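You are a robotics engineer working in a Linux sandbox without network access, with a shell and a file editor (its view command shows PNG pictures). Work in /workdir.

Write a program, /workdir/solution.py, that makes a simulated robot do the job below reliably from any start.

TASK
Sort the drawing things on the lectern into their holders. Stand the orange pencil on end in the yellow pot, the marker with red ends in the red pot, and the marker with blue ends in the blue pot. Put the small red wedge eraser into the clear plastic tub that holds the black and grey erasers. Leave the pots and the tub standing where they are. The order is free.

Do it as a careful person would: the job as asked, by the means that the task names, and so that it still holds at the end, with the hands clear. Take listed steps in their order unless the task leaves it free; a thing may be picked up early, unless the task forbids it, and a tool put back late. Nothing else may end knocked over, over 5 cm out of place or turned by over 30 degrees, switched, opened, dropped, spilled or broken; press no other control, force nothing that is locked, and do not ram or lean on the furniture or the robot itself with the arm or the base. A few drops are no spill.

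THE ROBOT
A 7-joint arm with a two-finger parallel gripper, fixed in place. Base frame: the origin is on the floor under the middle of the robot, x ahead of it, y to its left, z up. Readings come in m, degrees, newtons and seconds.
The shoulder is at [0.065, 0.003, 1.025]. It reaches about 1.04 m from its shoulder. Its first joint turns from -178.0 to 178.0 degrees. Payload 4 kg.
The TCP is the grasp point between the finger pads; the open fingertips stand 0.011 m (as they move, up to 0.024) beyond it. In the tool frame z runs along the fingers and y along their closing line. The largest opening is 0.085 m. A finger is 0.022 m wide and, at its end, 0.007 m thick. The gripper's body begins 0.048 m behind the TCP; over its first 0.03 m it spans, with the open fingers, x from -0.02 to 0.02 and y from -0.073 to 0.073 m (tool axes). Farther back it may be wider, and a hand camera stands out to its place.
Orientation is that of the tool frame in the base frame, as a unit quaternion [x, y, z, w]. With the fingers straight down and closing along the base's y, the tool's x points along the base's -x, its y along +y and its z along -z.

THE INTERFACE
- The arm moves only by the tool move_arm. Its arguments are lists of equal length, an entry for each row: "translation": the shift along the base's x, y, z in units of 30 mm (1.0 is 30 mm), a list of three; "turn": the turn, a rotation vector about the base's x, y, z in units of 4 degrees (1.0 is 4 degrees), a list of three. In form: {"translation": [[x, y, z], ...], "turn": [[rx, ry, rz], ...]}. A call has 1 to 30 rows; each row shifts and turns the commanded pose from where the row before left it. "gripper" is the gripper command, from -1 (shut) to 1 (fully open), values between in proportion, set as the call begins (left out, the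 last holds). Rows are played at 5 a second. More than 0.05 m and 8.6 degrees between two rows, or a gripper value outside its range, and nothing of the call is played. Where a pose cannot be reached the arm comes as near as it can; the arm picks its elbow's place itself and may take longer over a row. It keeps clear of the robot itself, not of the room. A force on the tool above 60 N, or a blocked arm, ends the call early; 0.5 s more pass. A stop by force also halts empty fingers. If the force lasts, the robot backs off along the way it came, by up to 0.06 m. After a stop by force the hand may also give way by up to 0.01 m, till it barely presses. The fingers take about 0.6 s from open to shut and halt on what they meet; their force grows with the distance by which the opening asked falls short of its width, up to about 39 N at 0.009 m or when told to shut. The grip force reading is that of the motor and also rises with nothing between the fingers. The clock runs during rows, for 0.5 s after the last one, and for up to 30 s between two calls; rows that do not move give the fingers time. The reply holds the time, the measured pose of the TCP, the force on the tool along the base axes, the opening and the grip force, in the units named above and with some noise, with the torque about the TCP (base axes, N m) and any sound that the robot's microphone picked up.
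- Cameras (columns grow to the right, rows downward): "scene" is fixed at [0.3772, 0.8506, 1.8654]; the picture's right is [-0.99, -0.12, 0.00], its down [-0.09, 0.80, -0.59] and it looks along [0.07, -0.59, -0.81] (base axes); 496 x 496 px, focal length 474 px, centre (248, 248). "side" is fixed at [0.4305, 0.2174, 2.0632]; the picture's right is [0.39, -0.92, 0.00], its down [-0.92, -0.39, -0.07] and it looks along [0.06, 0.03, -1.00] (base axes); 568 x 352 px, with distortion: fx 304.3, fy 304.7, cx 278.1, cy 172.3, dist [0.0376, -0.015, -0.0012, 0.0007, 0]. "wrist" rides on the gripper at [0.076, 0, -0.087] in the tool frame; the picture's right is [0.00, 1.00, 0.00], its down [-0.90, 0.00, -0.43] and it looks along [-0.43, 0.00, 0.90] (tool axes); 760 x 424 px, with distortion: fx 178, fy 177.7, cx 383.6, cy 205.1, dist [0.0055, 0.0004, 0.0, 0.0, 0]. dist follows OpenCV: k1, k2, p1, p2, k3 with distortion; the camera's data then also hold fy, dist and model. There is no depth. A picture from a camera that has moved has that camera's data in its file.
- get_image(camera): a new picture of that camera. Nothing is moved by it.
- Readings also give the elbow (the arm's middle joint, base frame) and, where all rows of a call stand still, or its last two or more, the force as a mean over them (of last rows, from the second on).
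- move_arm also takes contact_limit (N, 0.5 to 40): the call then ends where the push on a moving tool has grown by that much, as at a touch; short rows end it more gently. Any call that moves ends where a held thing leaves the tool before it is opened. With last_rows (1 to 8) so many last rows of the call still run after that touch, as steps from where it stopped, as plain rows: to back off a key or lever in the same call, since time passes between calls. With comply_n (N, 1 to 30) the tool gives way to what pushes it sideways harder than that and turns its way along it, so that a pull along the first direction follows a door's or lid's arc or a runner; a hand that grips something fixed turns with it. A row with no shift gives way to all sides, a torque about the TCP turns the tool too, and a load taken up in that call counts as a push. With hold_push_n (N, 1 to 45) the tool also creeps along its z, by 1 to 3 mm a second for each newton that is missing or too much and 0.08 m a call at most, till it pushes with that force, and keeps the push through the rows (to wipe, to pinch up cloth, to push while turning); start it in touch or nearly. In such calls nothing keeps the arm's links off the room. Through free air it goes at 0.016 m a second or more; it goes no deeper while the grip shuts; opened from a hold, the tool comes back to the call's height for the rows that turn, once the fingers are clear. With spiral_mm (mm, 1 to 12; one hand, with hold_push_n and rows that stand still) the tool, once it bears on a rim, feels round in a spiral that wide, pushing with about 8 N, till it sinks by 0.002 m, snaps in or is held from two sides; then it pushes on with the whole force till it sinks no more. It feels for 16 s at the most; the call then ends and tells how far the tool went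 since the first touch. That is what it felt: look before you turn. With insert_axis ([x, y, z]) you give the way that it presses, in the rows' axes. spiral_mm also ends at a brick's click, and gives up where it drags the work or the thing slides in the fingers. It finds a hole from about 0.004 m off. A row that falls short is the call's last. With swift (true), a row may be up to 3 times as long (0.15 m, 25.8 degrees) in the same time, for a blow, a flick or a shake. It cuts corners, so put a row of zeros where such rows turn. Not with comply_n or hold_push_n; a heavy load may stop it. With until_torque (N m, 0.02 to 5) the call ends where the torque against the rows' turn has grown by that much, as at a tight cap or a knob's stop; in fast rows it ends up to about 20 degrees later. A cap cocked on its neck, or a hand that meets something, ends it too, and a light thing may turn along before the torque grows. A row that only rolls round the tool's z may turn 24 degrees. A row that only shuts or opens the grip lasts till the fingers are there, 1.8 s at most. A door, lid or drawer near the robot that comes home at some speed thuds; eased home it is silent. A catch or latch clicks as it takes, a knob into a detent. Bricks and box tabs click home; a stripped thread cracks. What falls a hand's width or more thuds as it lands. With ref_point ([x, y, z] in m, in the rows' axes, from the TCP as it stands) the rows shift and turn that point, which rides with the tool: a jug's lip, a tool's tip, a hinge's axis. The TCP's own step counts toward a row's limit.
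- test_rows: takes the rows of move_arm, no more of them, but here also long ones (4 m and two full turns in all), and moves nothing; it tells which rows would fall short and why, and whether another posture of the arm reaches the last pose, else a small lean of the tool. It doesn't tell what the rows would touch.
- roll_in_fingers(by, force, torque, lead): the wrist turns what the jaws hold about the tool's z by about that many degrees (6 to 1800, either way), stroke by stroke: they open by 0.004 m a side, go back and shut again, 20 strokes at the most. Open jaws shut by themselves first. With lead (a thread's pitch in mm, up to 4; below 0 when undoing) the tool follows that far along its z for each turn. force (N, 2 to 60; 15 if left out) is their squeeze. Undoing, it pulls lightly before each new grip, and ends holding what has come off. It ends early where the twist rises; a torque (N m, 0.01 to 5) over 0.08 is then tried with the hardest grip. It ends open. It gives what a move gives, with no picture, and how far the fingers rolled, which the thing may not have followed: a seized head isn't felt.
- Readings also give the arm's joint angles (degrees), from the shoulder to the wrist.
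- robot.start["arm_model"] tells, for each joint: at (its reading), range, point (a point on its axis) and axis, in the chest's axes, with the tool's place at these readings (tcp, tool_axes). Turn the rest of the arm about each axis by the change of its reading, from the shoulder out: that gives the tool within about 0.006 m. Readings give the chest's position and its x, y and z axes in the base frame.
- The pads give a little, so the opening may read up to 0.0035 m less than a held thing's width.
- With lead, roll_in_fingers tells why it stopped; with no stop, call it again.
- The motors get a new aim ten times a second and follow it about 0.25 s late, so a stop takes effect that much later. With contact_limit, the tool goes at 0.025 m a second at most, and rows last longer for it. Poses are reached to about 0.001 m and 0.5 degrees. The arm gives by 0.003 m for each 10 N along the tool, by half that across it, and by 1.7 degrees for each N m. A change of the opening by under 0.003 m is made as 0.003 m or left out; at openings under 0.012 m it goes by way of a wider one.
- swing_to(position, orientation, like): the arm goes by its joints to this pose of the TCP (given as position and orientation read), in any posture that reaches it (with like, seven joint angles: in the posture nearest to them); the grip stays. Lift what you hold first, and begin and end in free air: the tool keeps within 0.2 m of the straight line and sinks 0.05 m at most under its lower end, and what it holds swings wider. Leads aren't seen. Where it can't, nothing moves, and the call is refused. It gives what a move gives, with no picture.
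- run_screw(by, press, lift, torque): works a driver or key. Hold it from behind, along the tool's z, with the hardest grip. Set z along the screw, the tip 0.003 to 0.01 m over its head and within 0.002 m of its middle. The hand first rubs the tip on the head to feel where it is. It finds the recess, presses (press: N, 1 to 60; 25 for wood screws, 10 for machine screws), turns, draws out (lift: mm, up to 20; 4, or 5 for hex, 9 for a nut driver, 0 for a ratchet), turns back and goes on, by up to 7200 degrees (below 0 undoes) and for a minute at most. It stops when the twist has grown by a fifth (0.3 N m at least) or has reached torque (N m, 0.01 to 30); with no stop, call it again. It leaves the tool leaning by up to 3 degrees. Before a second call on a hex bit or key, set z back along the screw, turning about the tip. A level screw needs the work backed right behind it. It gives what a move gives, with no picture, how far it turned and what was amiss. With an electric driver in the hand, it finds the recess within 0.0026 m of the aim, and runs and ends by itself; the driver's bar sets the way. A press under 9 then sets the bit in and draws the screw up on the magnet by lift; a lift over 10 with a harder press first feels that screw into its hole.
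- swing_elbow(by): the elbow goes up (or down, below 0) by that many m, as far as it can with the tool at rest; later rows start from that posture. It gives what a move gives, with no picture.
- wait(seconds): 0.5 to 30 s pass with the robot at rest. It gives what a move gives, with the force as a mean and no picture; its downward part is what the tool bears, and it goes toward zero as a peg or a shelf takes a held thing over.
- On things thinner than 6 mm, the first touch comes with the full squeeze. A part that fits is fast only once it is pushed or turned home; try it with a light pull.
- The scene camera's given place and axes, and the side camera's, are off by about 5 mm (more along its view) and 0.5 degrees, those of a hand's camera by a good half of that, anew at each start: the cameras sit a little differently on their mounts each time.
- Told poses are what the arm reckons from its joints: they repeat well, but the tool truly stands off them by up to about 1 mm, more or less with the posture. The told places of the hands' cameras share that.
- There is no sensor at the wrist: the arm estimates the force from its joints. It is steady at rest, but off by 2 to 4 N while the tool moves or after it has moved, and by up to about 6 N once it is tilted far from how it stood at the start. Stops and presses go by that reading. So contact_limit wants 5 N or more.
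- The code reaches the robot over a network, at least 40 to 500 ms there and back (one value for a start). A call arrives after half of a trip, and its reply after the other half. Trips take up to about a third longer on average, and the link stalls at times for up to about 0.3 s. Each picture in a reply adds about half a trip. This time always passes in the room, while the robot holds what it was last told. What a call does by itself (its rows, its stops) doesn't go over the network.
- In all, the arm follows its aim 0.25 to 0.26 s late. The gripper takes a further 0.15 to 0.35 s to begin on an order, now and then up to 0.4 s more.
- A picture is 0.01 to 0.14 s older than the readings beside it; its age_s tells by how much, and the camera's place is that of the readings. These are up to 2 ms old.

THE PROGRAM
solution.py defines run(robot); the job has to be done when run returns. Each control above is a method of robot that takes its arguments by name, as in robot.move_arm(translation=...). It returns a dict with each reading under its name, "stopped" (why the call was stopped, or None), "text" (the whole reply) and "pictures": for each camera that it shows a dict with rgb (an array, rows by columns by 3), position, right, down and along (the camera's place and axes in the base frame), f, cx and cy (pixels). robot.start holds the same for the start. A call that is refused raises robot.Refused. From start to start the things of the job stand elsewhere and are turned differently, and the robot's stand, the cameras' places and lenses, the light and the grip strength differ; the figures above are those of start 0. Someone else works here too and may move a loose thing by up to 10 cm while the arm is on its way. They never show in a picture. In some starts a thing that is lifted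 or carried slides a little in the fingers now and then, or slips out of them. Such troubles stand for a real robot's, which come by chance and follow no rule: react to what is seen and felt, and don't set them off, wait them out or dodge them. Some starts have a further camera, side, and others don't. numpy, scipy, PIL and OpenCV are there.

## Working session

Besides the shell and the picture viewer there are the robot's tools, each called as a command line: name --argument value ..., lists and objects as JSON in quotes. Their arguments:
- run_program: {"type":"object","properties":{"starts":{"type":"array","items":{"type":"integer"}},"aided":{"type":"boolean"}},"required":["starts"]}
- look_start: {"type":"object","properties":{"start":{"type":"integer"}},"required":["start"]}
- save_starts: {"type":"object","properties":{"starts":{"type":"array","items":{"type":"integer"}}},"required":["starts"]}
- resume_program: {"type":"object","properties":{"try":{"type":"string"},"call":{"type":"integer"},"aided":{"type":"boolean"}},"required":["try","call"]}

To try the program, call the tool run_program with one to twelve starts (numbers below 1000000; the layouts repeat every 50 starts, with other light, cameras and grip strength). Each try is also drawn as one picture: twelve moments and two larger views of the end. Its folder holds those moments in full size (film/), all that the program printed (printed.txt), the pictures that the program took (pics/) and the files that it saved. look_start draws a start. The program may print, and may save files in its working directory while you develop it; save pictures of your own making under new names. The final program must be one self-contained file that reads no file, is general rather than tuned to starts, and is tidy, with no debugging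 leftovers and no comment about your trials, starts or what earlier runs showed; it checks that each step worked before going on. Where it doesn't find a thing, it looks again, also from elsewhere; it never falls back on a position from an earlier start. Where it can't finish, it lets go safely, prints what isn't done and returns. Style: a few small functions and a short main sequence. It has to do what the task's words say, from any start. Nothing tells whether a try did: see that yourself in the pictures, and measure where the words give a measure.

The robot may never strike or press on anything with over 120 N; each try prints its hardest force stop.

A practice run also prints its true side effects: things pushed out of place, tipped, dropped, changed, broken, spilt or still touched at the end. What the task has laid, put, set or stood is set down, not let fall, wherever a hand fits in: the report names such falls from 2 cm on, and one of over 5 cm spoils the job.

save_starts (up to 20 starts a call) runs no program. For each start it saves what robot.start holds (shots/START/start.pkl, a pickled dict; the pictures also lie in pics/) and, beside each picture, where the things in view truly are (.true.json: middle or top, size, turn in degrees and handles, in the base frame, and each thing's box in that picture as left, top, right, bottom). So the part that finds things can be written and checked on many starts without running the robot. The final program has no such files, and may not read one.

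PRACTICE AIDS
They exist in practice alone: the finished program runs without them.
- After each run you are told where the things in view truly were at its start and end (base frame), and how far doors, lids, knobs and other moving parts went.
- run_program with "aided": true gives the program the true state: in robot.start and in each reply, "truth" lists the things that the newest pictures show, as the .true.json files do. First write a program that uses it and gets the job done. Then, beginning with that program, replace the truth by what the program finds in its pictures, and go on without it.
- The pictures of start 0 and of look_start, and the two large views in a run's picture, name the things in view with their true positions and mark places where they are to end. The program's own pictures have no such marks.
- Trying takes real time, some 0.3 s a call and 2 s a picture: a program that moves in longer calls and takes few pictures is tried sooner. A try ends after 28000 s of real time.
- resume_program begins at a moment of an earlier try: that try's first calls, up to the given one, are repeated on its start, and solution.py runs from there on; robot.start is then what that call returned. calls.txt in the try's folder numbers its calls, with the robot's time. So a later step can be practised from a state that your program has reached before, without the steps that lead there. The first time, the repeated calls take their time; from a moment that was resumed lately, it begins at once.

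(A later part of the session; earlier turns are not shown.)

```bash
cd /workdir && sed -n 1,420p solution.py
```

```text
"""Sort the drawing things on the lectern into their holders.

Things are found by fitting their shapes to coloured patches in the pictures. Grips and
ways are chosen with a model of the hand and the arm. A stick is gripped aslant near one
end, turned upright and lowered onto its pot's floor. Units: metres and radians.
"""
from collections import Counter, namedtuple
from contextlib import suppress
from itertools import combinations, islice, product

import cv2
import numpy as np
from numpy.linalg import norm
from scipy.optimize import least_squares
from scipy.spatial.transform import Rotation

UP = np.array([0.0, 0.0, 1.0])
# Hue from, hue to (degrees) and least saturation.
COLOURS = {"red": (-25, 12, 0.3), "orange": (12, 30, 0.27), "yellow": (28, 70, 0.3), "blue": (200, 245, 0.22)}

# bands: the stretches along the thing that have its colour, from its middle towards its foot.
Item = namedtuple("Item", "name colour holder length radius bands")
PENCIL = Item("pencil", "orange", "yellow", 0.174, 0.0037, ((-0.087, 0.065),))
ERASER = Item("eraser", "red", "tub", 0.022, 0.0055, ())
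RED_MARKER = Item("red marker", "red", "red", 0.144, 0.0075, ((-0.072, -0.045), (0.045, 0.072)))
BLUE_MARKER = RED_MARKER._replace(name="blue marker", colour="blue", holder="blue")
ITEMS = (PENCIL, ERASER, RED_MARKER, BLUE_MARKER)

Holder = namedtuple("Holder", "foot_radius rim_radius height floor")
POT = Holder(0.038, 0.039, 0.100, 0.006)
TUB = Holder(0.066, 0.080, 0.069, 0.004)
POTS = ("yellow", "red", "blue")
HOLDERS = {"tub": TUB, **dict.fromkeys(POTS, POT)}


# ---------------------------------------------------------------- shapes

def unit(v):
    return v / np.maximum(norm(v, axis=-1, keepdims=True), 1e-9)


def heading(angle):
    return np.stack([np.cos(angle), np.sin(angle), np.zeros_like(angle)], axis=-1)


def circle(centre, radius, count=24):
    return centre + radius * heading(np.arange(count) * 2 * np.pi / count)


def pot_shape(foot):
    """A shape is a list of convex parts, each given by points on it."""
    return [np.vstack([circle(foot, POT.foot_radius), circle(foot + POT.height * UP, POT.rim_radius)])]


def item_shape(item, lie):
    """The coloured parts of a thing. A lie is its middle followed by its direction."""
    middle, along = lie[:3], unit(lie[3:])
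    across = unit(np.cross(along, UP + [1e-3, 2e-3, 0]))
    frame = np.array([across, np.cross(across, along), along])
    if item is ERASER:
        corners = circle(np.zeros(3), 0.0105, 3)[:, [0, 2, 1]] @ frame
        top = np.vstack([circle(middle + corner, 0.003, 8) for corner in corners])
        return [np.vstack([top - item.radius * UP, top + item.radius * UP])]
    ring = middle + circle(np.zeros(3), item.radius, 16) @ frame
    return [np.vstack([ring + a * along, ring + b * along]) for a, b in item.bands]


def ends(item, lie):
    """The top end and the foot of a thing."""
    return lie[:3] + np.outer([-0.5, 0.5], item.length * unit(lie[3:]))


def body(item, lie):
    """Points round the whole of a thing."""
    return (ends(item, lie)[:, None] + item.radius * np.vstack([np.eye(3), -np.eye(3)])).reshape(-1, 3)


def hand_shape(opening):
    """Fingers, linkages and palm in the tool frame, as far as they hide the wrist camera's view."""
    inner = opening / 2 + 0.004
    boxes = [((-0.015, 0.015), (-0.04, 0.04), (-0.07, -0.046))]
    for side in (-1, 1):
        boxes.append(((-0.012, 0.012), (side * inner, side * (inner + 0.011)), (-0.02, 0.024)))
        boxes.append(((-0.02, 0.02), (side * inner, side * (inner + 0.04)), (-0.07, -0.018)))
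    return [np.array(list(product(*box))) for box in boxes]


# ---------------------------------------------------------------- pictures

Patch = namedtuple("Patch", "middle outline edge")


class Shot:
    """One picture with its camera. `free` marks the pixels clear of the hand, `bare` those clear of the pots too."""

    def __init__(self, picture, hand=()):
        self.origin = np.array(picture["position"])
        self.axes = np.array([picture[key] for key in ("right", "down", "along")])
        self.focal = np.array([picture["f"], picture.get("fy", picture["f"])])
        self.centre = np.array([picture["cx"], picture["cy"]]) - 0.5
        self.k1, self.k2 = picture.get("dist", (0, 0))[:2]
        rgb = cv2.GaussianBlur(np.float32(picture["rgb"]) / 255, (0, 0), 0.6)
        cast = np.median((rgb + 0.01) / (rgb.mean(2, keepdims=True) + 0.01), axis=(0, 1))
        self.rgb, self.glare = rgb / cast, rgb[..., :2].min(2) > 0.85
        hue, self.saturation, value = cv2.split(cv2.cvtColor(self.rgb, cv2.COLOR_RGB2HSV))
        # Overexposure drives yellow towards white and orange towards yellow.
        washed = self.glare & (rgb[..., 1] - rgb[..., 2] > 0.15)
        peach = (rgb[..., 0] > 0.88) & (hue > 29) & (hue < 41) & (self.saturation > 0.25)
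        hue[washed], hue[peach] = 48, 29
        self.saturation[washed | peach], value[washed | peach] = 0.4, 1
        self.hue, self.chroma = (hue + 60) % 360 - 60, self.saturation * value
        self.vivid = self.chroma > np.maximum(0.04, 0.45 * cv2.dilate(self.chroma, np.ones((5, 5))))
        self.free = self.bare = ~self.cover(hand)

    def bulge(self, flat):
        square = np.minimum((flat ** 2).sum(-1, keepdims=True), 9)
        return 1 + self.k1 * square + self.k2 * square ** 2

    def pixels(self, points):
        local = (points - self.origin) @ self.axes.T
        flat = local[..., :2] / np.maximum(local[..., 2:], 0.01)
        return flat * self.bulge(flat) * self.focal + self.centre

    def ray(self, pixel):
        flat = (pixel - self.centre) / self.focal
        return unit(np.append(flat / self.bulge(flat), 1) @ self.axes)

    def at_height(self, pixel, z):
        ray = self.ray(pixel)
        return self.origin + ray * (z - self.origin[2]) / min(ray[2], -1e-3)

    def at(self, mask, points):
        u, v = np.moveaxis(np.int32(np.round(self.pixels(points))), -1, 0)
        return np.pad(mask, 1)[np.clip(v + 1, 0, mask.shape[0] + 1), np.clip(u + 1, 0, mask.shape[1] + 1)]

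    def hulls(self, shape):
        spots = [self.pixels(part) for part in shape]
        return [s[cv2.convexHull(np.float32(s), returnPoints=False)[:, 0]] for s in spots]

    def fill(self, outlines):
        mask = np.zeros(self.hue.shape, np.uint8)
        for outline in outlines:
            cv2.fillPoly(mask, [np.int32(np.round(outline))], 1)
        return mask > 0

    def cover(self, shape, grow=0):
        mask = np.uint8(self.fill(self.hulls(shape)))
        return cv2.dilate(mask, np.ones((2 * grow + 1,) * 2)) > 0

    def coloured(self, colour):
        low, high, saturation = COLOURS[colour]
        return self.vivid & (self.hue > low) & (self.hue < high) & (self.saturation > saturation)

    def patches(self, colour, free):
        """The largest patches of a colour. `edge` leaves out where a patch may go on unseen."""
        mask = np.uint8(self.coloured(colour) & free)
        inner = cv2.erode(np.uint8(free), np.ones((5, 5)), borderValue=0) > 0
        outlines = [o[:, 0] for o in cv2.findContours(mask, cv2.RETR_EXTERNAL, cv2.CHAIN_APPROX_NONE)[0]]
        outlines.sort(key=cv2.contourArea, reverse=True)
        found = [Patch(o.mean(0), o, o[inner[o[:, 1], o[:, 0]]]) for o in outlines[:20]]
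        return [patch for patch in found if len(patch.edge) >= 8]


def outside(points, hull):
    """How far each point lies outside a convex outline (below 0: inside)."""
    normals = unit(np.roll(hull, -1, 0) - hull) @ [[0, -1], [1, 0]]
    return (points @ normals.T - (hull * normals).sum(1)).max(1)


def fit(shape, guess, views, ties):
    """Fit shape(x) to the patches of views [(shot, free, patches)], keeping ties(x) small.

    Returns x and the worst overlap, from 0 to 1, of the shape with a view's patches.
    """
    edges = [np.vstack([patch.edge for patch in patches]) for _, _, patches in views]
    edges = [edge[::1 + len(edge) // 400] for edge in edges]

    def misfit(y, tolerance):
        x, swell, parts = y[:-1], y[-1], shape(y[:-1])
        terms = [np.ravel(ties(x)), [swell / 0.3]]
        for (shot, _, _), edge in zip(views, edges):
            gap = np.min([outside(edge, hull) for hull in shot.hulls(parts)], axis=0) + 0.45 + swell
            terms.append(np.sign(gap) * tolerance * np.sqrt(np.log1p((gap / tolerance) ** 2) * 100 / len(gap)))
        return np.concatenate(terms)

    y = np.append(guess, 0.0)
    for tolerance in (8.0, 1.0):
        y = least_squares(misfit, y, args=(tolerance,), x_scale="jac", max_nfev=25, ftol=1e-4).x
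    return y[:-1], min(overlap(shape(y[:-1]), *view) for view in views)


def overlap(shape, shot, free, patches):
    """Common area over joint area. At least half of the shape has to be in view."""
    hulls = shot.hulls(shape)
    seen = np.argwhere(shot.fill([patch.outline for patch in patches]) & free)[:, ::-1]
    sample = seen[::1 + len(seen) // 2000]
    common = len(seen) * np.mean(np.min([outside(sample, hull) for hull in hulls], axis=0) < 0)
    whole = sum(cv2.contourArea(np.float32(hull)) for hull in hulls)
    drawn = shot.fill(hulls)
    in_view = min(whole * (drawn & free).sum() / max(drawn.sum(), 1), (drawn & free).sum())
    return common / max(in_view + len(seen) - common, whole / 2)


def best(fits, least):
    """The x of the fit with the best overlap, or None if none has `least`."""
    x, score = max(fits, key=lambda f: f[1], default=(None, 0))
    return x if score >= least else None


# ---------------------------------------------------------------- finding things

def in_reach(point):
    return norm(point[:2]) < 1.1


def meet(origins, rays):
    """The point nearest to all these rays."""
    across = [np.eye(3) - np.outer(ray, ray) for ray in rays]
    return np.linalg.lstsq(sum(across), sum(a @ o for a, o in zip(across, origins)), rcond=None)[0]


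def gauge_pots(shot):
    """The feet of the pots by colour, their distance judged from their size alone."""
    feet = {}
    for colour in POTS:
        fits = []
        for patch in shot.patches(colour, shot.free)[:3]:
            distance = 0.095 * shot.focal[0] / np.sqrt(cv2.contourArea(patch.outline) + 1)
            guess = shot.origin + distance * shot.ray(patch.middle) - POT.height / 2 * UP
            if in_reach(guess) and shot.coloured(colour)[shot.fill([patch.outline])].mean() > 0.7:
                fits.append(fit(pot_shape, guess, [(shot, shot.free, [patch])], lambda x: []))
        feet[colour] = best(fits, 0.85)
    return {colour: foot for colour, foot in feet.items() if foot is not None}


def find_table(shots):
    """A spot on the top amid the pots, from where they appear in different pictures."""
    spots, half = [], POT.height / 2 * UP
    for (a, feet_a), (b, feet_b) in combinations([(shot.origin, gauge_pots(shot)) for shot in shots], 2):
        for colour in feet_a.keys() & feet_b.keys():
            rays = unit(np.array([feet_a[colour] - a, feet_b[colour] - b]) + half)
            if norm(feet_a[colour] - feet_b[colour]) < 0.04 and rays[0] @ rays[1] < 0.95:
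                spots.append(meet([a, b], rays) - half)
    return np.median(spots, axis=0) if spots else None


def unnotched(patch):
    hull = cv2.convexHull(patch.outline)[:, 0]
    return Patch(patch.middle, hull, patch.edge[outside(patch.edge, hull) > -2])


def find_pot(shot, colour, table):
    """A stick in front of a pot cuts a notch into its patch, so the second try is with the notches filled."""
    def fits(patches):
        for patch in patches:
            guess = shot.at_height(patch.middle, table + POT.height / 2) - POT.height / 2 * UP
            if in_reach(guess) and len(patch.edge) > 50:
                yield fit(pot_shape, guess, [(shot, shot.free, [patch])], lambda x: (x[2] - table) / 1e-4)

    patches = shot.patches(colour, shot.free)[:3]
    foot = best(fits(patches), 0.78)
    return best(fits(map(unnotched, patches)), 0.88) if foot is None else foot


def fit_flat(item, guess, view):
    def ties(lie):
        return np.array([lie[2] - guess[2], lie[5] / 10, norm(lie[3:]) - 1]) / 1e-4
    return fit(lambda lie: item_shape(item, lie), guess, [view], ties)


def find_marker(item, shot, free, table):
    """Two caps, the right way apart, with a pale barrel between them."""
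    fits = []
    for caps in combinations(shot.patches(item.colour, free), 2):
        a, b = (shot.at_height(cap.middle, table + item.radius) for cap in caps)
        if abs(norm(b - a) - 0.115) < 0.025 and in_reach(a):
            u, v = np.int32(np.round(np.linspace(caps[0].middle, caps[1].middle, 21))).T
            if np.median(shot.rgb[v, u].min(1)[6:15]) > 0.8 * shot.rgb[v, u].max(1)[[0, -1]].mean():
                fits.append(fit_flat(item, np.append((a + b) / 2, unit(b - a)), (shot, free, caps)))
    return best(fits, 0.5)


def find_eraser(shot, free, table):
    fits = []
    for patch in shot.patches(ERASER.colour, free):
        spots = np.array([shot.at_height(pixel, table + ERASER.radius) for pixel in patch.outline[::2]])
        reflection = np.median(shot.chroma[shot.fill([patch.outline])]) < 0.13
        if 0.012 < np.ptp(spots, axis=0).max() < 0.05 and in_reach(spots[0]) and not reflection:
            guesses = [np.append(spots.mean(0), heading(angle)) for angle in np.radians([0, 40, 80])]
            fits += [fit_flat(ERASER, guess, (shot, free, [patch])) for guess in guesses]
    return best(fits, 0.58)


def streaks(shot):
    """The long, thin orange patches: for each its two tips, and whether they are seen to end there."""
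    inner = cv2.erode(np.uint8(shot.bare), np.ones((17, 17)), borderValue=0)
    for patch in shot.patches(PENCIL.colour, shot.bare):
        _, spread, (along, _) = np.linalg.svd(patch.outline - patch.middle, full_matrices=False)
        reach = patch.outline @ along
        tips = np.array([patch.outline[abs(reach - end) < 1.5].mean(0) for end in (reach.min(), reach.max())])
        if 5 * spread[1] < spread[0] and np.ptp(reach) > 25:
            yield tips, inner[tuple(np.int32(tips).T[::-1])]


def find_pencil(shot, table, tub):
    """The pencil either lies flat, or rests its point in the tub and leans on the rim."""
    def misfit(lie, tips, sure, leaning):
        marks = np.array(PENCIL.bands[0]) + (0 if leaning else 0.011)
        gaps, (u, v) = shot.pixels(lie[:3] + np.outer(marks, lie[3:])) - tips, unit(tips[1] - tips[0])
        short = gaps @ [u, v] * [1, -1]
        short = np.where(sure, short, np.maximum(short, 0))
        top, point = ends(PENCIL, lie) - np.append(tub[:2], table + PENCIL.radius)
        rests = [point[2] / 0.002, top[2] / 0.002]
        if leaning:
            at_rim = point + (top - point) * (TUB.height - point[2]) / max(top[2] - point[2], 0.01)
            rests[1:] = (norm(at_rim[:2]) - TUB.rim_radius) / 0.004, (norm(point[:2]) - TUB.foot_radius) / 0.008
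        return np.r_[gaps @ [v, -u], short / 3, rests, (norm(lie[3:]) - 1) / 0.001]

    fits = []
    for (tips, sure), order, leaning in product(streaks(shot), (1, -1), (True, False)):
        tips, sure = tips[::order], sure[::order]
        high, low = shot.at_height(tips[0], table + 0.075 * leaning), shot.at_height(tips[1], table + 0.01)
        in_tub = norm((low - tub)[:2]) < TUB.rim_radius
        if 0.07 < norm(low - high) < 0.2 and in_reach(low) and leaning == in_tub and sure.any():
            result = least_squares(misfit, np.append((low + high) / 2, unit(low - high)),
                                   args=(tips, sure, leaning), loss="soft_l1", x_scale="jac", max_nfev=50)
            fits.append((result.x, leaning - result.cost))
    return best(fits, -4)


def find_tub(shot, table, last):
    """The tub has no colour: look for the edges of its rim and floor, as two rings one above the other."""
    step, scores = 0.001, []
    span = 0.085 + min(shot.origin[2] - table, 0.4)
    offsets = np.meshgrid(*[np.arange(-span, span, step)] * 2)
    grid = np.append(shot.origin[:2], table) + np.stack([*offsets, 0 * offsets[0]], axis=-1)
    x, y = np.meshgrid(*[np.arange(-85, 86) * step] * 2)
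    for radius, height in ((TUB.rim_radius, TUB.height), (TUB.foot_radius, TUB.floor)):
        where = np.float32(shot.pixels(grid + height * UP))
        grey = cv2.GaussianBlur(cv2.remap(np.log(shot.rgb.mean(2) + 0.05), where, None, cv2.INTER_LINEAR), (0, 0), 1)
        valid = cv2.erode(cv2.remap(np.float32(shot.free), where, None, cv2.INTER_NEAREST), np.ones((7, 7)))
        slope = cv2.Scharr(grey, -1, 1, 0) / 32 + 1j * cv2.Scharr(grey, -1, 0, 1) / 32
        edges = np.complex64(valid * slope ** 2 / (abs(slope) ** 2 + 0.012 ** 2))
        ring = np.exp(-((np.hypot(x, y) - radius) / 0.0015) ** 2)
        ring = np.complex64(ring * np.exp(2j * np.arctan2(y, x)) / ring.sum())
        scores.append(sum(cv2.matchTemplate(part(edges), part(ring), cv2.TM_CCORR) for part in (np.real, np.imag)))
    feet, score = grid[85:-85, 85:-85].reshape(-1, 3), np.minimum(*scores).ravel()
    if last is not None:
        score += 0.07 * (norm(feet - last, axis=1) < 0.12) + 0.1 * (norm(feet - last, axis=1) < 0.015)
    return best([(feet[score.argmax()], score.max())], 0.48)


def resting(item, foot):
    """The ways that a stick can stand in a pot: against the rim, or free and upright."""
    room = POT.rim_radius - 0.003 - item.radius
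    leaning = product([*circle(0, room, 18), *circle(0, room / 2, 8), np.zeros(3)], circle(0, room, 60))
    upright = [(spot, spot) for ring in range(10) for spot in circle(0, room * ring / 9, 6 * ring + 1)]
    low, high = np.swapaxes([*leaning, *upright], 0, 1)
    along = unit(low - high + (POT.floor - POT.height) * UP)
    return np.hstack([foot + low + POT.floor * UP - item.length / 2 * along, along])


def find_standing(item, shot, foot, last):
    """Try the ways that a stick can lean in its pot, for one with the right colours along its upper half."""
    lies = resting(item, foot)
    marks = np.append(np.linspace(0.004 - item.length / 2, -0.005, 24), -0.012 - item.length / 2)
    spots = lies[:, None, :3] + marks[:, None] * lies[:, None, 3:]
    across = unit(np.cross(lies[:, None, 3:], shot.origin - spots))
    spots += item.radius * np.cross(across, lies[:, None, 3:])
    depth = foot[2] + POT.height - spots[..., 2]
    at_rim = spots + (shot.origin - spots) * (depth / (shot.origin - spots)[..., 2])[..., None]
    free = shot.at(shot.free, spots) & (marks > -item.length / 2)
    past_rim = norm((at_rim - foot)[..., :2], axis=-1) - POT.rim_radius
    in_mouth = past_rim < -0.007
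    coloured, in_view = shot.coloured(item.colour), free & (in_mouth | (depth < 0))
    if item is PENCIL:
        signs = [(shot.at(coloured, spots), in_view & part) for part in (in_mouth, depth < 0)]
        signs += [(~shot.at(coloured, spots + aside * across), in_view) for aside in (-0.011, 0.011)]
        # Seen end-on, it can't be told from the orange shade in the pot.
        spacing = norm(np.gradient(shot.pixels(spots), axis=1), axis=-1)
        signs += [(spacing * in_view.sum(1, keepdims=True) > 14, in_view)]
    else:
        barrel, white = marks - item.bands[0][1], shot.rgb.min(2)
        pale = (shot.saturation < 0.42) & (white > 1.5 * np.median(white[shot.cover(pot_shape(foot))]))
        signs = [(shot.at(coloured, spots), in_view & (barrel < 0)),
                 (shot.at(pale, spots), in_view & (abs(past_rim) > 0.005) & (barrel > 0.002) & (barrel < 0.025))]
    scores = np.min([(right & counts).sum(1) / np.maximum(counts.sum(1), 4) for right, counts in signs], axis=0)
    goes_on = shot.at(coloured, spots[:, -1]) & (item is PENCIL or ~in_mouth[:, -1])
    change = 0 if last is None else norm(lies[:, 3:] - last[3:], axis=1)
    return lies[np.argmax(scores - 0.3 * goes_on - 0.2 * change)] if scores.max() >= 0.75 else None


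def find_held(item, shot, pose, held):
    """How a stick lies in the tool frame now, judged from its free end: it may have slid or swivelled."""
    def moved(slide, swivel, side=0, skew=0):
        turn = Rotation.from_rotvec([0, swivel, 0])
        middle = PAD + turn.apply(held[:3] - PAD + slide * held[3:] + [0, side, 0])
        return np.r_[middle, turn.apply(held[3:] + [0, skew, 0])]

    def shape(x):
        middle, along = np.split(moved(*x), 2)
        near, far = middle + np.outer(item.bands[-1], along)
        across = (item.radius + 0.0006) * np.array([[0, 1, 0], np.cross([0, 1, 0], along), 0 * along])
        # The barrel hides all of the near end but its brow.
        brow = near + np.array([[-1, 0.7, 0], [1, 0.7, 0]]) @ across
        return [to_base(pose, np.vstack([brow, far + circle(0, 1, 16) @ across]))]

    swept = np.vstack([body(item, moved(*x)) for x in product((-0.03, 0.04), (-0.6, 0, 0.6), (-0.005, 0.005))])
    shaded = np.array(list(product((0,), (-0.04, 0.04), (-0.08, 0.034))))
    free = shot.free & shot.cover([to_base(pose, swept)]) & ~shot.cover([to_base(pose, shaded)])
    likely = np.array([0.01, 0.2, 0.003, 0.02])
    fits = [fit(shape, [0, swivel, 0, 0], [(shot, free, [patch])], lambda x: x / likely)
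            for patch, swivel in product(shot.patches(item.colour, free)[:3], (-0.3, 0.3))]
    x = best([(x, score) for x, score in fits if norm(x / likely) < 5], 0.68)
    # The camera looks along the swivel's plane, so the first few degrees of it can't be trusted.
    return held if x is None else moved(x[0], x[1] - np.clip(x[1], -0.06, 0.06))


def stands_there(shot, colour, foot, hidden):
    """Whether a pot's colour fills the part of the picture where it is expected."""
```

```bash
cd /workdir && sed -n 420,770p solution.py
```

```text
    """Whether a pot's colour fills the part of the picture where it is expected."""
    coloured = shot.coloured(colour)
    expected = shot.cover(pot_shape(foot)) & shot.free & ~shot.cover(hidden, 4) & (coloured | ~shot.glare)
    return expected.sum() < 500 or coloured[expected].mean() > 0.6


# ---------------------------------------------------------------- poses and ways

# A pose is x, y, z of the TCP, the tool's lean (a level rotation vector) and its twist about the vertical.
DOWN = np.diag([-1.0, 1.0, -1.0])
PAD = np.array([0, 0, 0.008])
CAMERA = np.array([0.076, 0, -0.087])
FINGER_BALLS = 4
# The poses checked on a way as it rises, crosses over and comes down, and which of them is its first stop.
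CROSSING = [3, 16, 3]
FIRST_STOP = sum(CROSSING) - 1

# One choice of how to take a thing or to set it down. `held` is the thing's lie in the tool frame.
Choice = namedtuple("Choice", "cost stops opening held style")
# A way leads over `poses`, the last of which are its choice's stops, and ends with the arm at `joints`.
Way = namedtuple("Way", "cost poses joints choice")


def hand_balls(opening):
    """The hand as balls (x, y, z, radius in the tool frame): fingers first, then linkages, cameras and wrist."""
    side = opening / 2
    linkage = ((side + 0.014, -0.028, 0.018), (0.8 * side + 0.025, -0.05, 0.022), (0.048, -0.075, 0.021))
    return np.array(
        [(0, s * (side + 0.003), z, 0.012) for s in (-1, 1) for z in (0.012, -0.008)]
        + [(0, s * y, z, r) for s in (-1, 1) for y, z, r in linkage]
        + [(0, 0, -0.07, 0.028), (-0.042, 0, -0.106, 0.026), (0.08, 0, -0.104, 0.023)]
        + [(0.058, y, -0.158, 0.026) for y in (-0.028, 0.028)]
        + [(0, 0, z, 0.043) for z in (-0.12, -0.16, -0.2, -0.24)] + [(0, 0, -0.31, 0.07)])


def fingertips(opening):
    return np.array(list(product((-0.011, 0.011), (-opening / 2 - 0.005, opening / 2 + 0.005), (0.024,))))


def rotations(poses):
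    turns = poses.reshape(-1, 6)[:, 3:]
    whole = Rotation.from_rotvec(turns * [1, 1, 0]) * Rotation.from_rotvec(turns * UP)
    return (whole.as_matrix() @ DOWN).reshape(poses.shape[:-1] + (3, 3))


def as_pose(position, rotation):
    lean = unit(np.cross(-UP, rotation[:, 2])) * np.arccos(np.clip(-rotation[2, 2], -1, 1))
    rest = Rotation.from_rotvec(-lean).as_matrix() @ rotation @ DOWN
    return np.r_[position, lean[:2], np.arctan2(rest[1, 0], rest[0, 0])]


def to_base(poses, points):
    return poses[..., None, :3] + points @ np.swapaxes(rotations(poses), -1, -2)


def shifted(pose, shift):
    return pose + np.r_[shift, 0, 0, 0]


def turned(vector, axis, degrees):
    return Rotation.from_rotvec(axis * np.radians(degrees)).apply(vector)


def unwound(poses):
    """The same poses, with no twist of over half a turn from one to the next."""
    poses = np.array(poses)
    poses[..., 5] = np.unwrap(poses[..., 5], axis=-1)
    return poses


def between(poses, counts):
    """Poses along the legs, `counts` to each leg, after the first pose."""
    legs = [np.linspace(poses[..., i, :], poses[..., i + 1, :], n + 1, axis=-2) for i, n in enumerate(counts)]
    return np.concatenate([leg[..., 1:, :] for leg in legs], axis=-2)


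def frame(along, towards):
    towards = unit(towards - along * (towards @ along))
    return np.column_stack([along, np.cross(towards, along), towards])


def holding(point, along, towards, held_point, held_along):
    """The pose that brings a held thing's point to `point` and its direction to `along`,
    with the fingers coming at it the way of `towards`."""
    rotation = frame(along, towards) @ frame(held_along, np.cross(held_along, [0, 1, 0])).T
    return as_pose(point - rotation @ held_point, rotation)


class ArmModel:
    """Predicts the joints along many ways at once: the arm moves them as little as it can."""

    def __init__(self, start):
        model, chest = start["arm_model"], np.array(start["chest position"])
        self.zero, self.limits = np.radians(model["at"]), np.radians(model["range"]).T
        self.axes, self.points = unit(np.array(model["axis"])), model["point"] + chest
        self.tcp, self.tool = model["tcp"] + chest, np.transpose(model["tool_axes"])
        self.shoulder = np.append(self.points[0, :2], self.points[1, 2])
        self.stretch = norm(self.points[3] - self.points[1]) + norm(self.points[5] - self.points[3])
        self.hand_length = norm(self.tcp - self.points[5])

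    def forward(self, joints):
        rotation, shift, axes, points = np.tile(np.eye(3), (len(joints), 1, 1)), 0, [], []
        for axis, point, angle in zip(self.axes, self.points, (joints - self.zero).T):
            axes.append(rotation @ axis)
            points.append(rotation @ point + shift)
            rotation = rotation @ Rotation.from_rotvec(np.outer(angle, axis)).as_matrix()
            shift = points[-1] - rotation @ point
        return rotation @ self.tcp + shift, rotation @ self.tool, np.stack(axes, 1), np.stack(points, 1)

    def step(self, joints, position, rotation):
        """One step towards the pose. Returns the joints, and the miss and elbow height before it."""
        at, tool, axes, points = self.forward(joints)
        miss = np.hstack([position - at, 0.3 * Rotation.from_matrix(rotation @ np.swapaxes(tool, 1, 2)).as_rotvec()])
        effect = np.concatenate([np.cross(axes, at[:, None] - points), 0.3 * axes], axis=2)
        for _ in range(2):
            damped = np.swapaxes(effect, 1, 2) @ effect + 1e-4 * np.eye(6)
            change = (effect @ np.linalg.solve(damped, miss[..., None]))[..., 0]
            stuck = ((joints <= self.limits[0]) & (change < 0)) | ((joints >= self.limits[1]) & (change > 0))
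            effect = effect * ~stuck[..., None]
        return np.clip(joints + np.clip(change, -0.4, 0.4), *self.limits), norm(miss, axis=1), points[:, 3, 2]

    def track(self, joints, paths):
        joints, trace, tools = np.tile(joints, (len(paths), 1)), [], rotations(paths)
        for i in range(paths.shape[1]):
            for _ in range(3):
                joints, miss, elbow = self.step(joints, paths[:, i, :3], tools[:, i])
            trace.append((joints, miss, elbow))
        return [np.stack(column, 1) for column in zip(*trace)]

    def to_shoulder(self, poses):
        return self.shoulder - poses[..., :3] + self.hand_length * rotations(poses)[..., 2]

    def spare_reach(self, poses):
        return self.stretch - norm(self.to_shoulder(poses), axis=-1)

    def drawn_in(self, pose):
        """The pose, moved level towards the robot where it would stretch the arm."""
        x, y, z = self.to_shoulder(pose)
        excess = np.hypot(x, y) - np.sqrt(max((self.stretch - 0.012) ** 2 - z ** 2, 0))
        return shifted(pose, max(excess, 0) * unit(np.array([x, y, 0])))


class World:
    """What is known of the top, the holders' feet and how the things lie.

    `brought` are the things that left the hand at their holder, `done` those that stand or lie in it.
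    `tried` counts the styles that have failed.
    """

    def __init__(self, middle):
        self.middle, self.table = middle, middle[2]
        self.feet, self.lies, self.brought, self.done, self.tried = {}, {}, set(), set(), Counter()

    def clearance(self, poses, balls, item):
        """The least gap, at each pose, between the balls and all but `item`. Fingers and load may touch the top."""
        spots, radii = to_base(poses, balls[..., :3]), balls[..., 3]
        height, index = spots[..., 2] - self.table, np.arange(balls.shape[-2])

        def from_holder(name, top):
            wall = np.interp(height, (0, HOLDERS[name].height), HOLDERS[name][:2])
            return np.hypot(norm(spots[..., :2] - self.feet[name][:2], axis=-1) - wall, np.maximum(height - top, 0))

        gaps = [np.where((index >= FINGER_BALLS) & (index < len(hand_balls(0))), height, 1.0)]
        gaps += [from_holder(name, HOLDERS[name].height) for name in self.feet]
        for other in self.lies.keys() - {item}:
            middle, along = np.split(self.lies[other], 2)
            reach = np.clip((spots - middle) @ along, -other.length / 2, other.length / 2)
            gaps.append(norm(spots - middle - reach[..., None] * along, axis=-1) - other.radius)
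            if other in self.done and other is not ERASER:
                # Its lean is in doubt, so the room above its pot is better left alone.
                gaps += [gaps[-1] - 0.008, np.maximum(from_holder(other.holder, other.length), radii + 0.01)]
        return (np.min(gaps, axis=0) - radii).min(-1)

    def hidden(self, poses, points):
        """Whether a pot stands between the wrist camera, at any of the poses, and any of the points."""
        rays = to_base(np.array(poses), CAMERA[None]) - points
        at_rim = points + rays * ((self.table + POT.height - points[:, 2]) / rays[..., 2])[..., None]
        sights = np.linspace(np.broadcast_to(points, at_rim.shape), at_rim, 4)[..., None, :2]
        feet = np.reshape([self.feet[name][:2] for name in POTS if name in self.feet], (-1, 2))
        return (norm(sights - feet, axis=-1) < POT.rim_radius + 0.012).any()


def loaded(opening, item, held):
    """The balls of the hand and of the thing in it."""
    return np.vstack([hand_balls(opening), np.c_[np.linspace(*ends(item, held), 8), np.full(8, item.radius)]])


def shortfall(value, wanted):
    return np.maximum(1 - value / wanted, 0) ** 2


def strain(model, trace):
    """The cost of the joints' courses: near their limits, near a straight shoulder or wrist, and far."""
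    room = np.minimum(trace - model.limits[0], model.limits[1] - trace).min(2)
    return (0.5 * shortfall(room.min(1), 0.2) + 4 * shortfall(room.min(1), 0.04)
            + 0.5 * shortfall(room[:, FIRST_STOP:].min(1), 0.25)
            + 0.3 * shortfall(abs(trace[..., 1]).min(1), 0.15) + 2 * shortfall(trace[..., 5].min(1), 0.35)
            + 0.03 * abs(np.diff(trace, axis=1)).sum((1, 2)))


def judge(model, world, joints, poses, balls, item):
    """The cost of each of these ways, endless where it is barred, and the joints that it ends with."""
    paths = between(poses, CROSSING + [3] * (poses.shape[1] - 4))
    trace, miss, elbow = model.track(joints, paths)
    gap = world.clearance(paths[:, 1:FIRST_STOP + 1], balls, item).min(1)
    least = np.minimum(world.clearance(poses[:, :1], balls, item)[:, 0] - 0.001, 0.006)
    level = paths[:, CROSSING[0] - 1:sum(CROSSING[:2])]
    lowest = (to_base(level, balls[..., :3])[..., 2] - balls[..., 3]).min((1, 2)) - world.table
    length = norm(np.diff(poses[..., :3], axis=1), axis=2).sum(1)
    too_low = np.maximum(POT.height + 0.01 - lowest, 0)
    cost = strain(model, trace) + 3 * shortfall(gap, 0.035) + 20 * too_low + length / 2
    good = (miss.max(1) < 0.004) & (gap > least) & (elbow.min(1) > world.table + 0.22)
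    return np.where(good, cost, np.inf), trace[:, -1]


def ways(model, world, start, joints, choices, item=None, carrying=False):
    """Clear and reachable ways from `start`, the better first.

    A way rises, crosses over and then runs straight through the stops of one of the choices.
    """
    stops = unwound([choice.stops for choice in choices])
    balls = np.array([loaded(c.opening, item, c.held) if carrying else hand_balls(c.opening) for c in choices])
    legs = [3] * (stops.shape[1] - 1)
    gaps = world.clearance(between(np.hstack([stops[:, :1], stops]), [1] + legs), balls[:, None], item).min(1)
    spare = model.spare_reach(stops[:, -2:]).min(1)
    costs = [choice.cost for choice in choices] + 4 * shortfall(gaps, 0.025) + shortfall(spare, 0.04)
    order = [i for i in np.argsort(costs) if np.isfinite(costs[i]) and gaps[i] > 0.001 and spare[i] > 0.004]
    for first in range(0, min(len(order), 120), 20):
        crossings = [(i, poses) for i in order[first:first + 20] for poses in over(model, world, start, stops[i])]
        index, poses = (np.array(column) for column in zip(*crossings))
        total, ending = judge(model, world, joints, poses, balls[index, None], item)
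        total, taken = total + costs[index], set()
        for k in np.argsort(total):
            if np.isfinite(total[k]) and index[k] not in taken:
                taken.add(index[k])
                yield Way(total[k], poses[k], ending[k], choices[index[k]])


def over(model, world, start, stops):
    """Variants of the crossing: how high, and which way round."""
    for level, winding in product((0, 0.15, 0.2, 0.25, 0.3), (0, 1)):
        poses = unwound([start, start, stops[0], *stops])
        poses[2:, 5] -= winding * 2 * np.pi * np.sign(poses[2, 5] - start[5])
        for i in (1, 2):
            if poses[i, 2] < world.table + level:
                poses[i, 2] = world.table + level
                poses[i] = model.drawn_in(poses[i])
        yield poses


def beside(model, pose, by):
    """The pose moved along the fingers' closing line, to the side nearer to the robot."""
    side = unit(rotations(pose)[:, 1] * [1, 1, 0])
    return model.drawn_in(shifted(pose, side * by * np.sign(side @ model.to_shoulder(pose) + 1e-9)))


def grip_styles(item, lie):
    """Styles to grip: which way along the thing, how far behind its middle, and the hand's slant, roll and skew."""
    if item is ERASER:
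        return product(range(0, 360, 60), (0.0,), (105, 90, 80, 70, 60), (0,), (0, -20, 20))
    if lie[5] < -0.15:
        return product((0,), (0.045, 0.035, 0.025), (45, 55, 65, 75), (0, -10, 10, -20, 20, -30, 30), (0,))
    backs = item.length / 2 - np.array([0.02, 0.032])
    return product((0, 180), backs, (40, 50, 60, 70, 85), (0, -7, 7), range(-45, 46, 15))


def grip(model, world, item, style):
    """The choice to take a thing in this style. Its stops: a look from higher up, the hover and the grip."""
    (way_round, back, slant, roll, skew), lie = style, world.lies[item]
    spot = lie[:3] - back * turned(lie[3:], UP, way_round)
    along = turned(lie[3:], UP, way_round + skew)
    towards = turned(frame(along, -UP)[:, 2], along, roll)
    held_along = turned(UP, np.array([0, 1, 0]), slant)
    opening = 0.038 if item is ERASER else 2 * item.radius + 0.021 + 0.022 * np.tan(np.radians(abs(skew)))
    pose = holding(spot, along, towards, PAD, held_along)
    lift = max(world.table + 0.0015 - to_base(pose, fingertips(opening))[:, 2].min(), 0)
    pose = shifted(pose, lift * UP)
    held = np.r_[(spot + back * along - pose[:3]) @ rotations(pose), held_along]
    hover = model.drawn_in(shifted(pose, -0.06 * unit(towards + (0.5 * held_along[2] - 1.3 * along[2]) * along)))
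    look = model.drawn_in(shifted(hover, max(world.table + 0.15 - hover[2], 0.02) * UP))
    cost = abs(slant - (90 if item is ERASER else 50)) / 50 + abs(roll) / (10 if lift else 60) + abs(skew) / 20
    cost += 2 * world.hidden([look, hover], ends(item, lie))
    if skew:
        # The shutting fingers swing the thing into line with them, so its whole arc has to be clear.
        lines = [turned(along, UP, -skew * share) @ rotations(pose) for share in (0, 0.25, 0.5, 0.75)]
        arc = [loaded(0, item, np.r_[held[:3] + back * (line - held_along), line]) for line in lines]
        gap = world.clearance(pose, np.array(arc), item).min()
        cost += 10 * shortfall(gap, 0.008) if gap > 0 else np.inf
    return Choice(cost + world.tried[item, style], [look, hover, pose], opening, held, style)


def setting_styles(item):
    """Styles to set down: where the fingers head, and how the thing leans above the holder and in it."""
    leans = ((0, 0), (-15, -15), (15, 15)) if item is ERASER else ((7, 7), (-7, -7), (-30, -7))
    return product(range(0, 360, 15), leans)


def setting(model, world, item, held, style):
    """The choice to set a held thing down in this style. Its stops: a look from beside, above the holder, and in it."""
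    holder, foot = HOLDERS[item.holder], world.feet[item.holder]
    towards, leans = heading(np.radians(style[0])), np.radians(style[1])
    spots = foot + np.outer([holder.height + 0.033, holder.floor], UP)
    if item is ERASER:
        along = np.cos(leans[1]) * towards + np.sin(leans[1]) * UP
        above, down = (holding(spot + item.radius * UP, along, -UP, held[:3], held[3:]) for spot in spots)
        look, cost, opening = beside(model, shifted(above, 0.03 * UP), 0.02), 2 * abs(leans[1]), 0.029
    else:
        alongs = [-np.cos(lean) * UP - np.sin(lean) * towards for lean in (np.arccos(held[5]) - 0.5, *leans)]
        look, above, down = (holding(spot, along, towards, ends(item, held)[1], held[3:])
                             for spot, along in zip(spots[[0, 0, 1]], alongs))
        look = beside(model, np.r_[foot[:2], look[2] + 0.01, look[3:]], 0.07)
        top = foot + 0.06 * np.sign(leans[1]) * towards
        waiting = [norm((lie[:3] - top)[:2]) for other, lie in world.lies.items() if other not in world.done | {item}]
        in_the_way = shortfall(np.array(waiting), 0.16).sum()
        cost = 1.2 * max(0.12 - leans[0], 0) + 3 * max(norm(down[3:5]) - 1.1, 0) + 5 * in_the_way
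        opening = 2 * item.radius + 0.014
    return Choice(cost + world.tried[item, style], [look, model.drawn_in(above), down], opening, held, style)


def set_ways(model, world, start, joints, item, held):
    choices = [setting(model, world, item, held, style) for style in setting_styles(item)]
    return ways(model, world, start, joints, choices, item, carrying=True)


def pick_ways(model, world, start, joints, item):
    """Ways to a grip from which the holder can be reached as well, the better first."""
    found, choices = [], [grip(model, world, item, style) for style in grip_styles(item, world.lies[item])]
    for way in islice(ways(model, world, start, joints, choices, item), 24):
        if len(found) >= 4 or (found and way.cost > min(found)[0] - 0.5):
            break
        joints_up = model.track(way.joints, way.poses[None, -2:-1])[0][0, -1]
        for onward in islice(set_ways(model, world, way.poses[-2], joints_up, item, way.choice.held), 1):
            found.append((way.cost + onward.cost, len(found), way))
    return [way for _, _, way in sorted(found)]


def lookout(model, world, spot):
    """A pose from which the wrist camera looks down on a spot, and a good posture for it."""
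    x, y = (spot - model.shoulder)[:2]
    azimuth, distance = np.arctan2(y, x), np.clip(np.hypot(x, y), 0.4, 0.8)
    position = model.shoulder * [1, 1, 0] + (0.13 + 0.58 * distance) * heading(azimuth) + (world.table + 0.28) * UP
    along = np.cos(distance - 0.35) * heading(azimuth) + np.sin(distance - 0.35) * UP
    pose = holding(position, along, -UP, np.zeros(3), np.array([1.0, 0, 0]))
    return pose, model.track(np.r_[azimuth, np.radians([16, 0, 56, 0, 98, 0])], np.tile(pose, (1, 3, 1)))[0][0, -1]


# ---------------------------------------------------------------- the arm

class Setback(Exception):
    """A step didn't work."""
```

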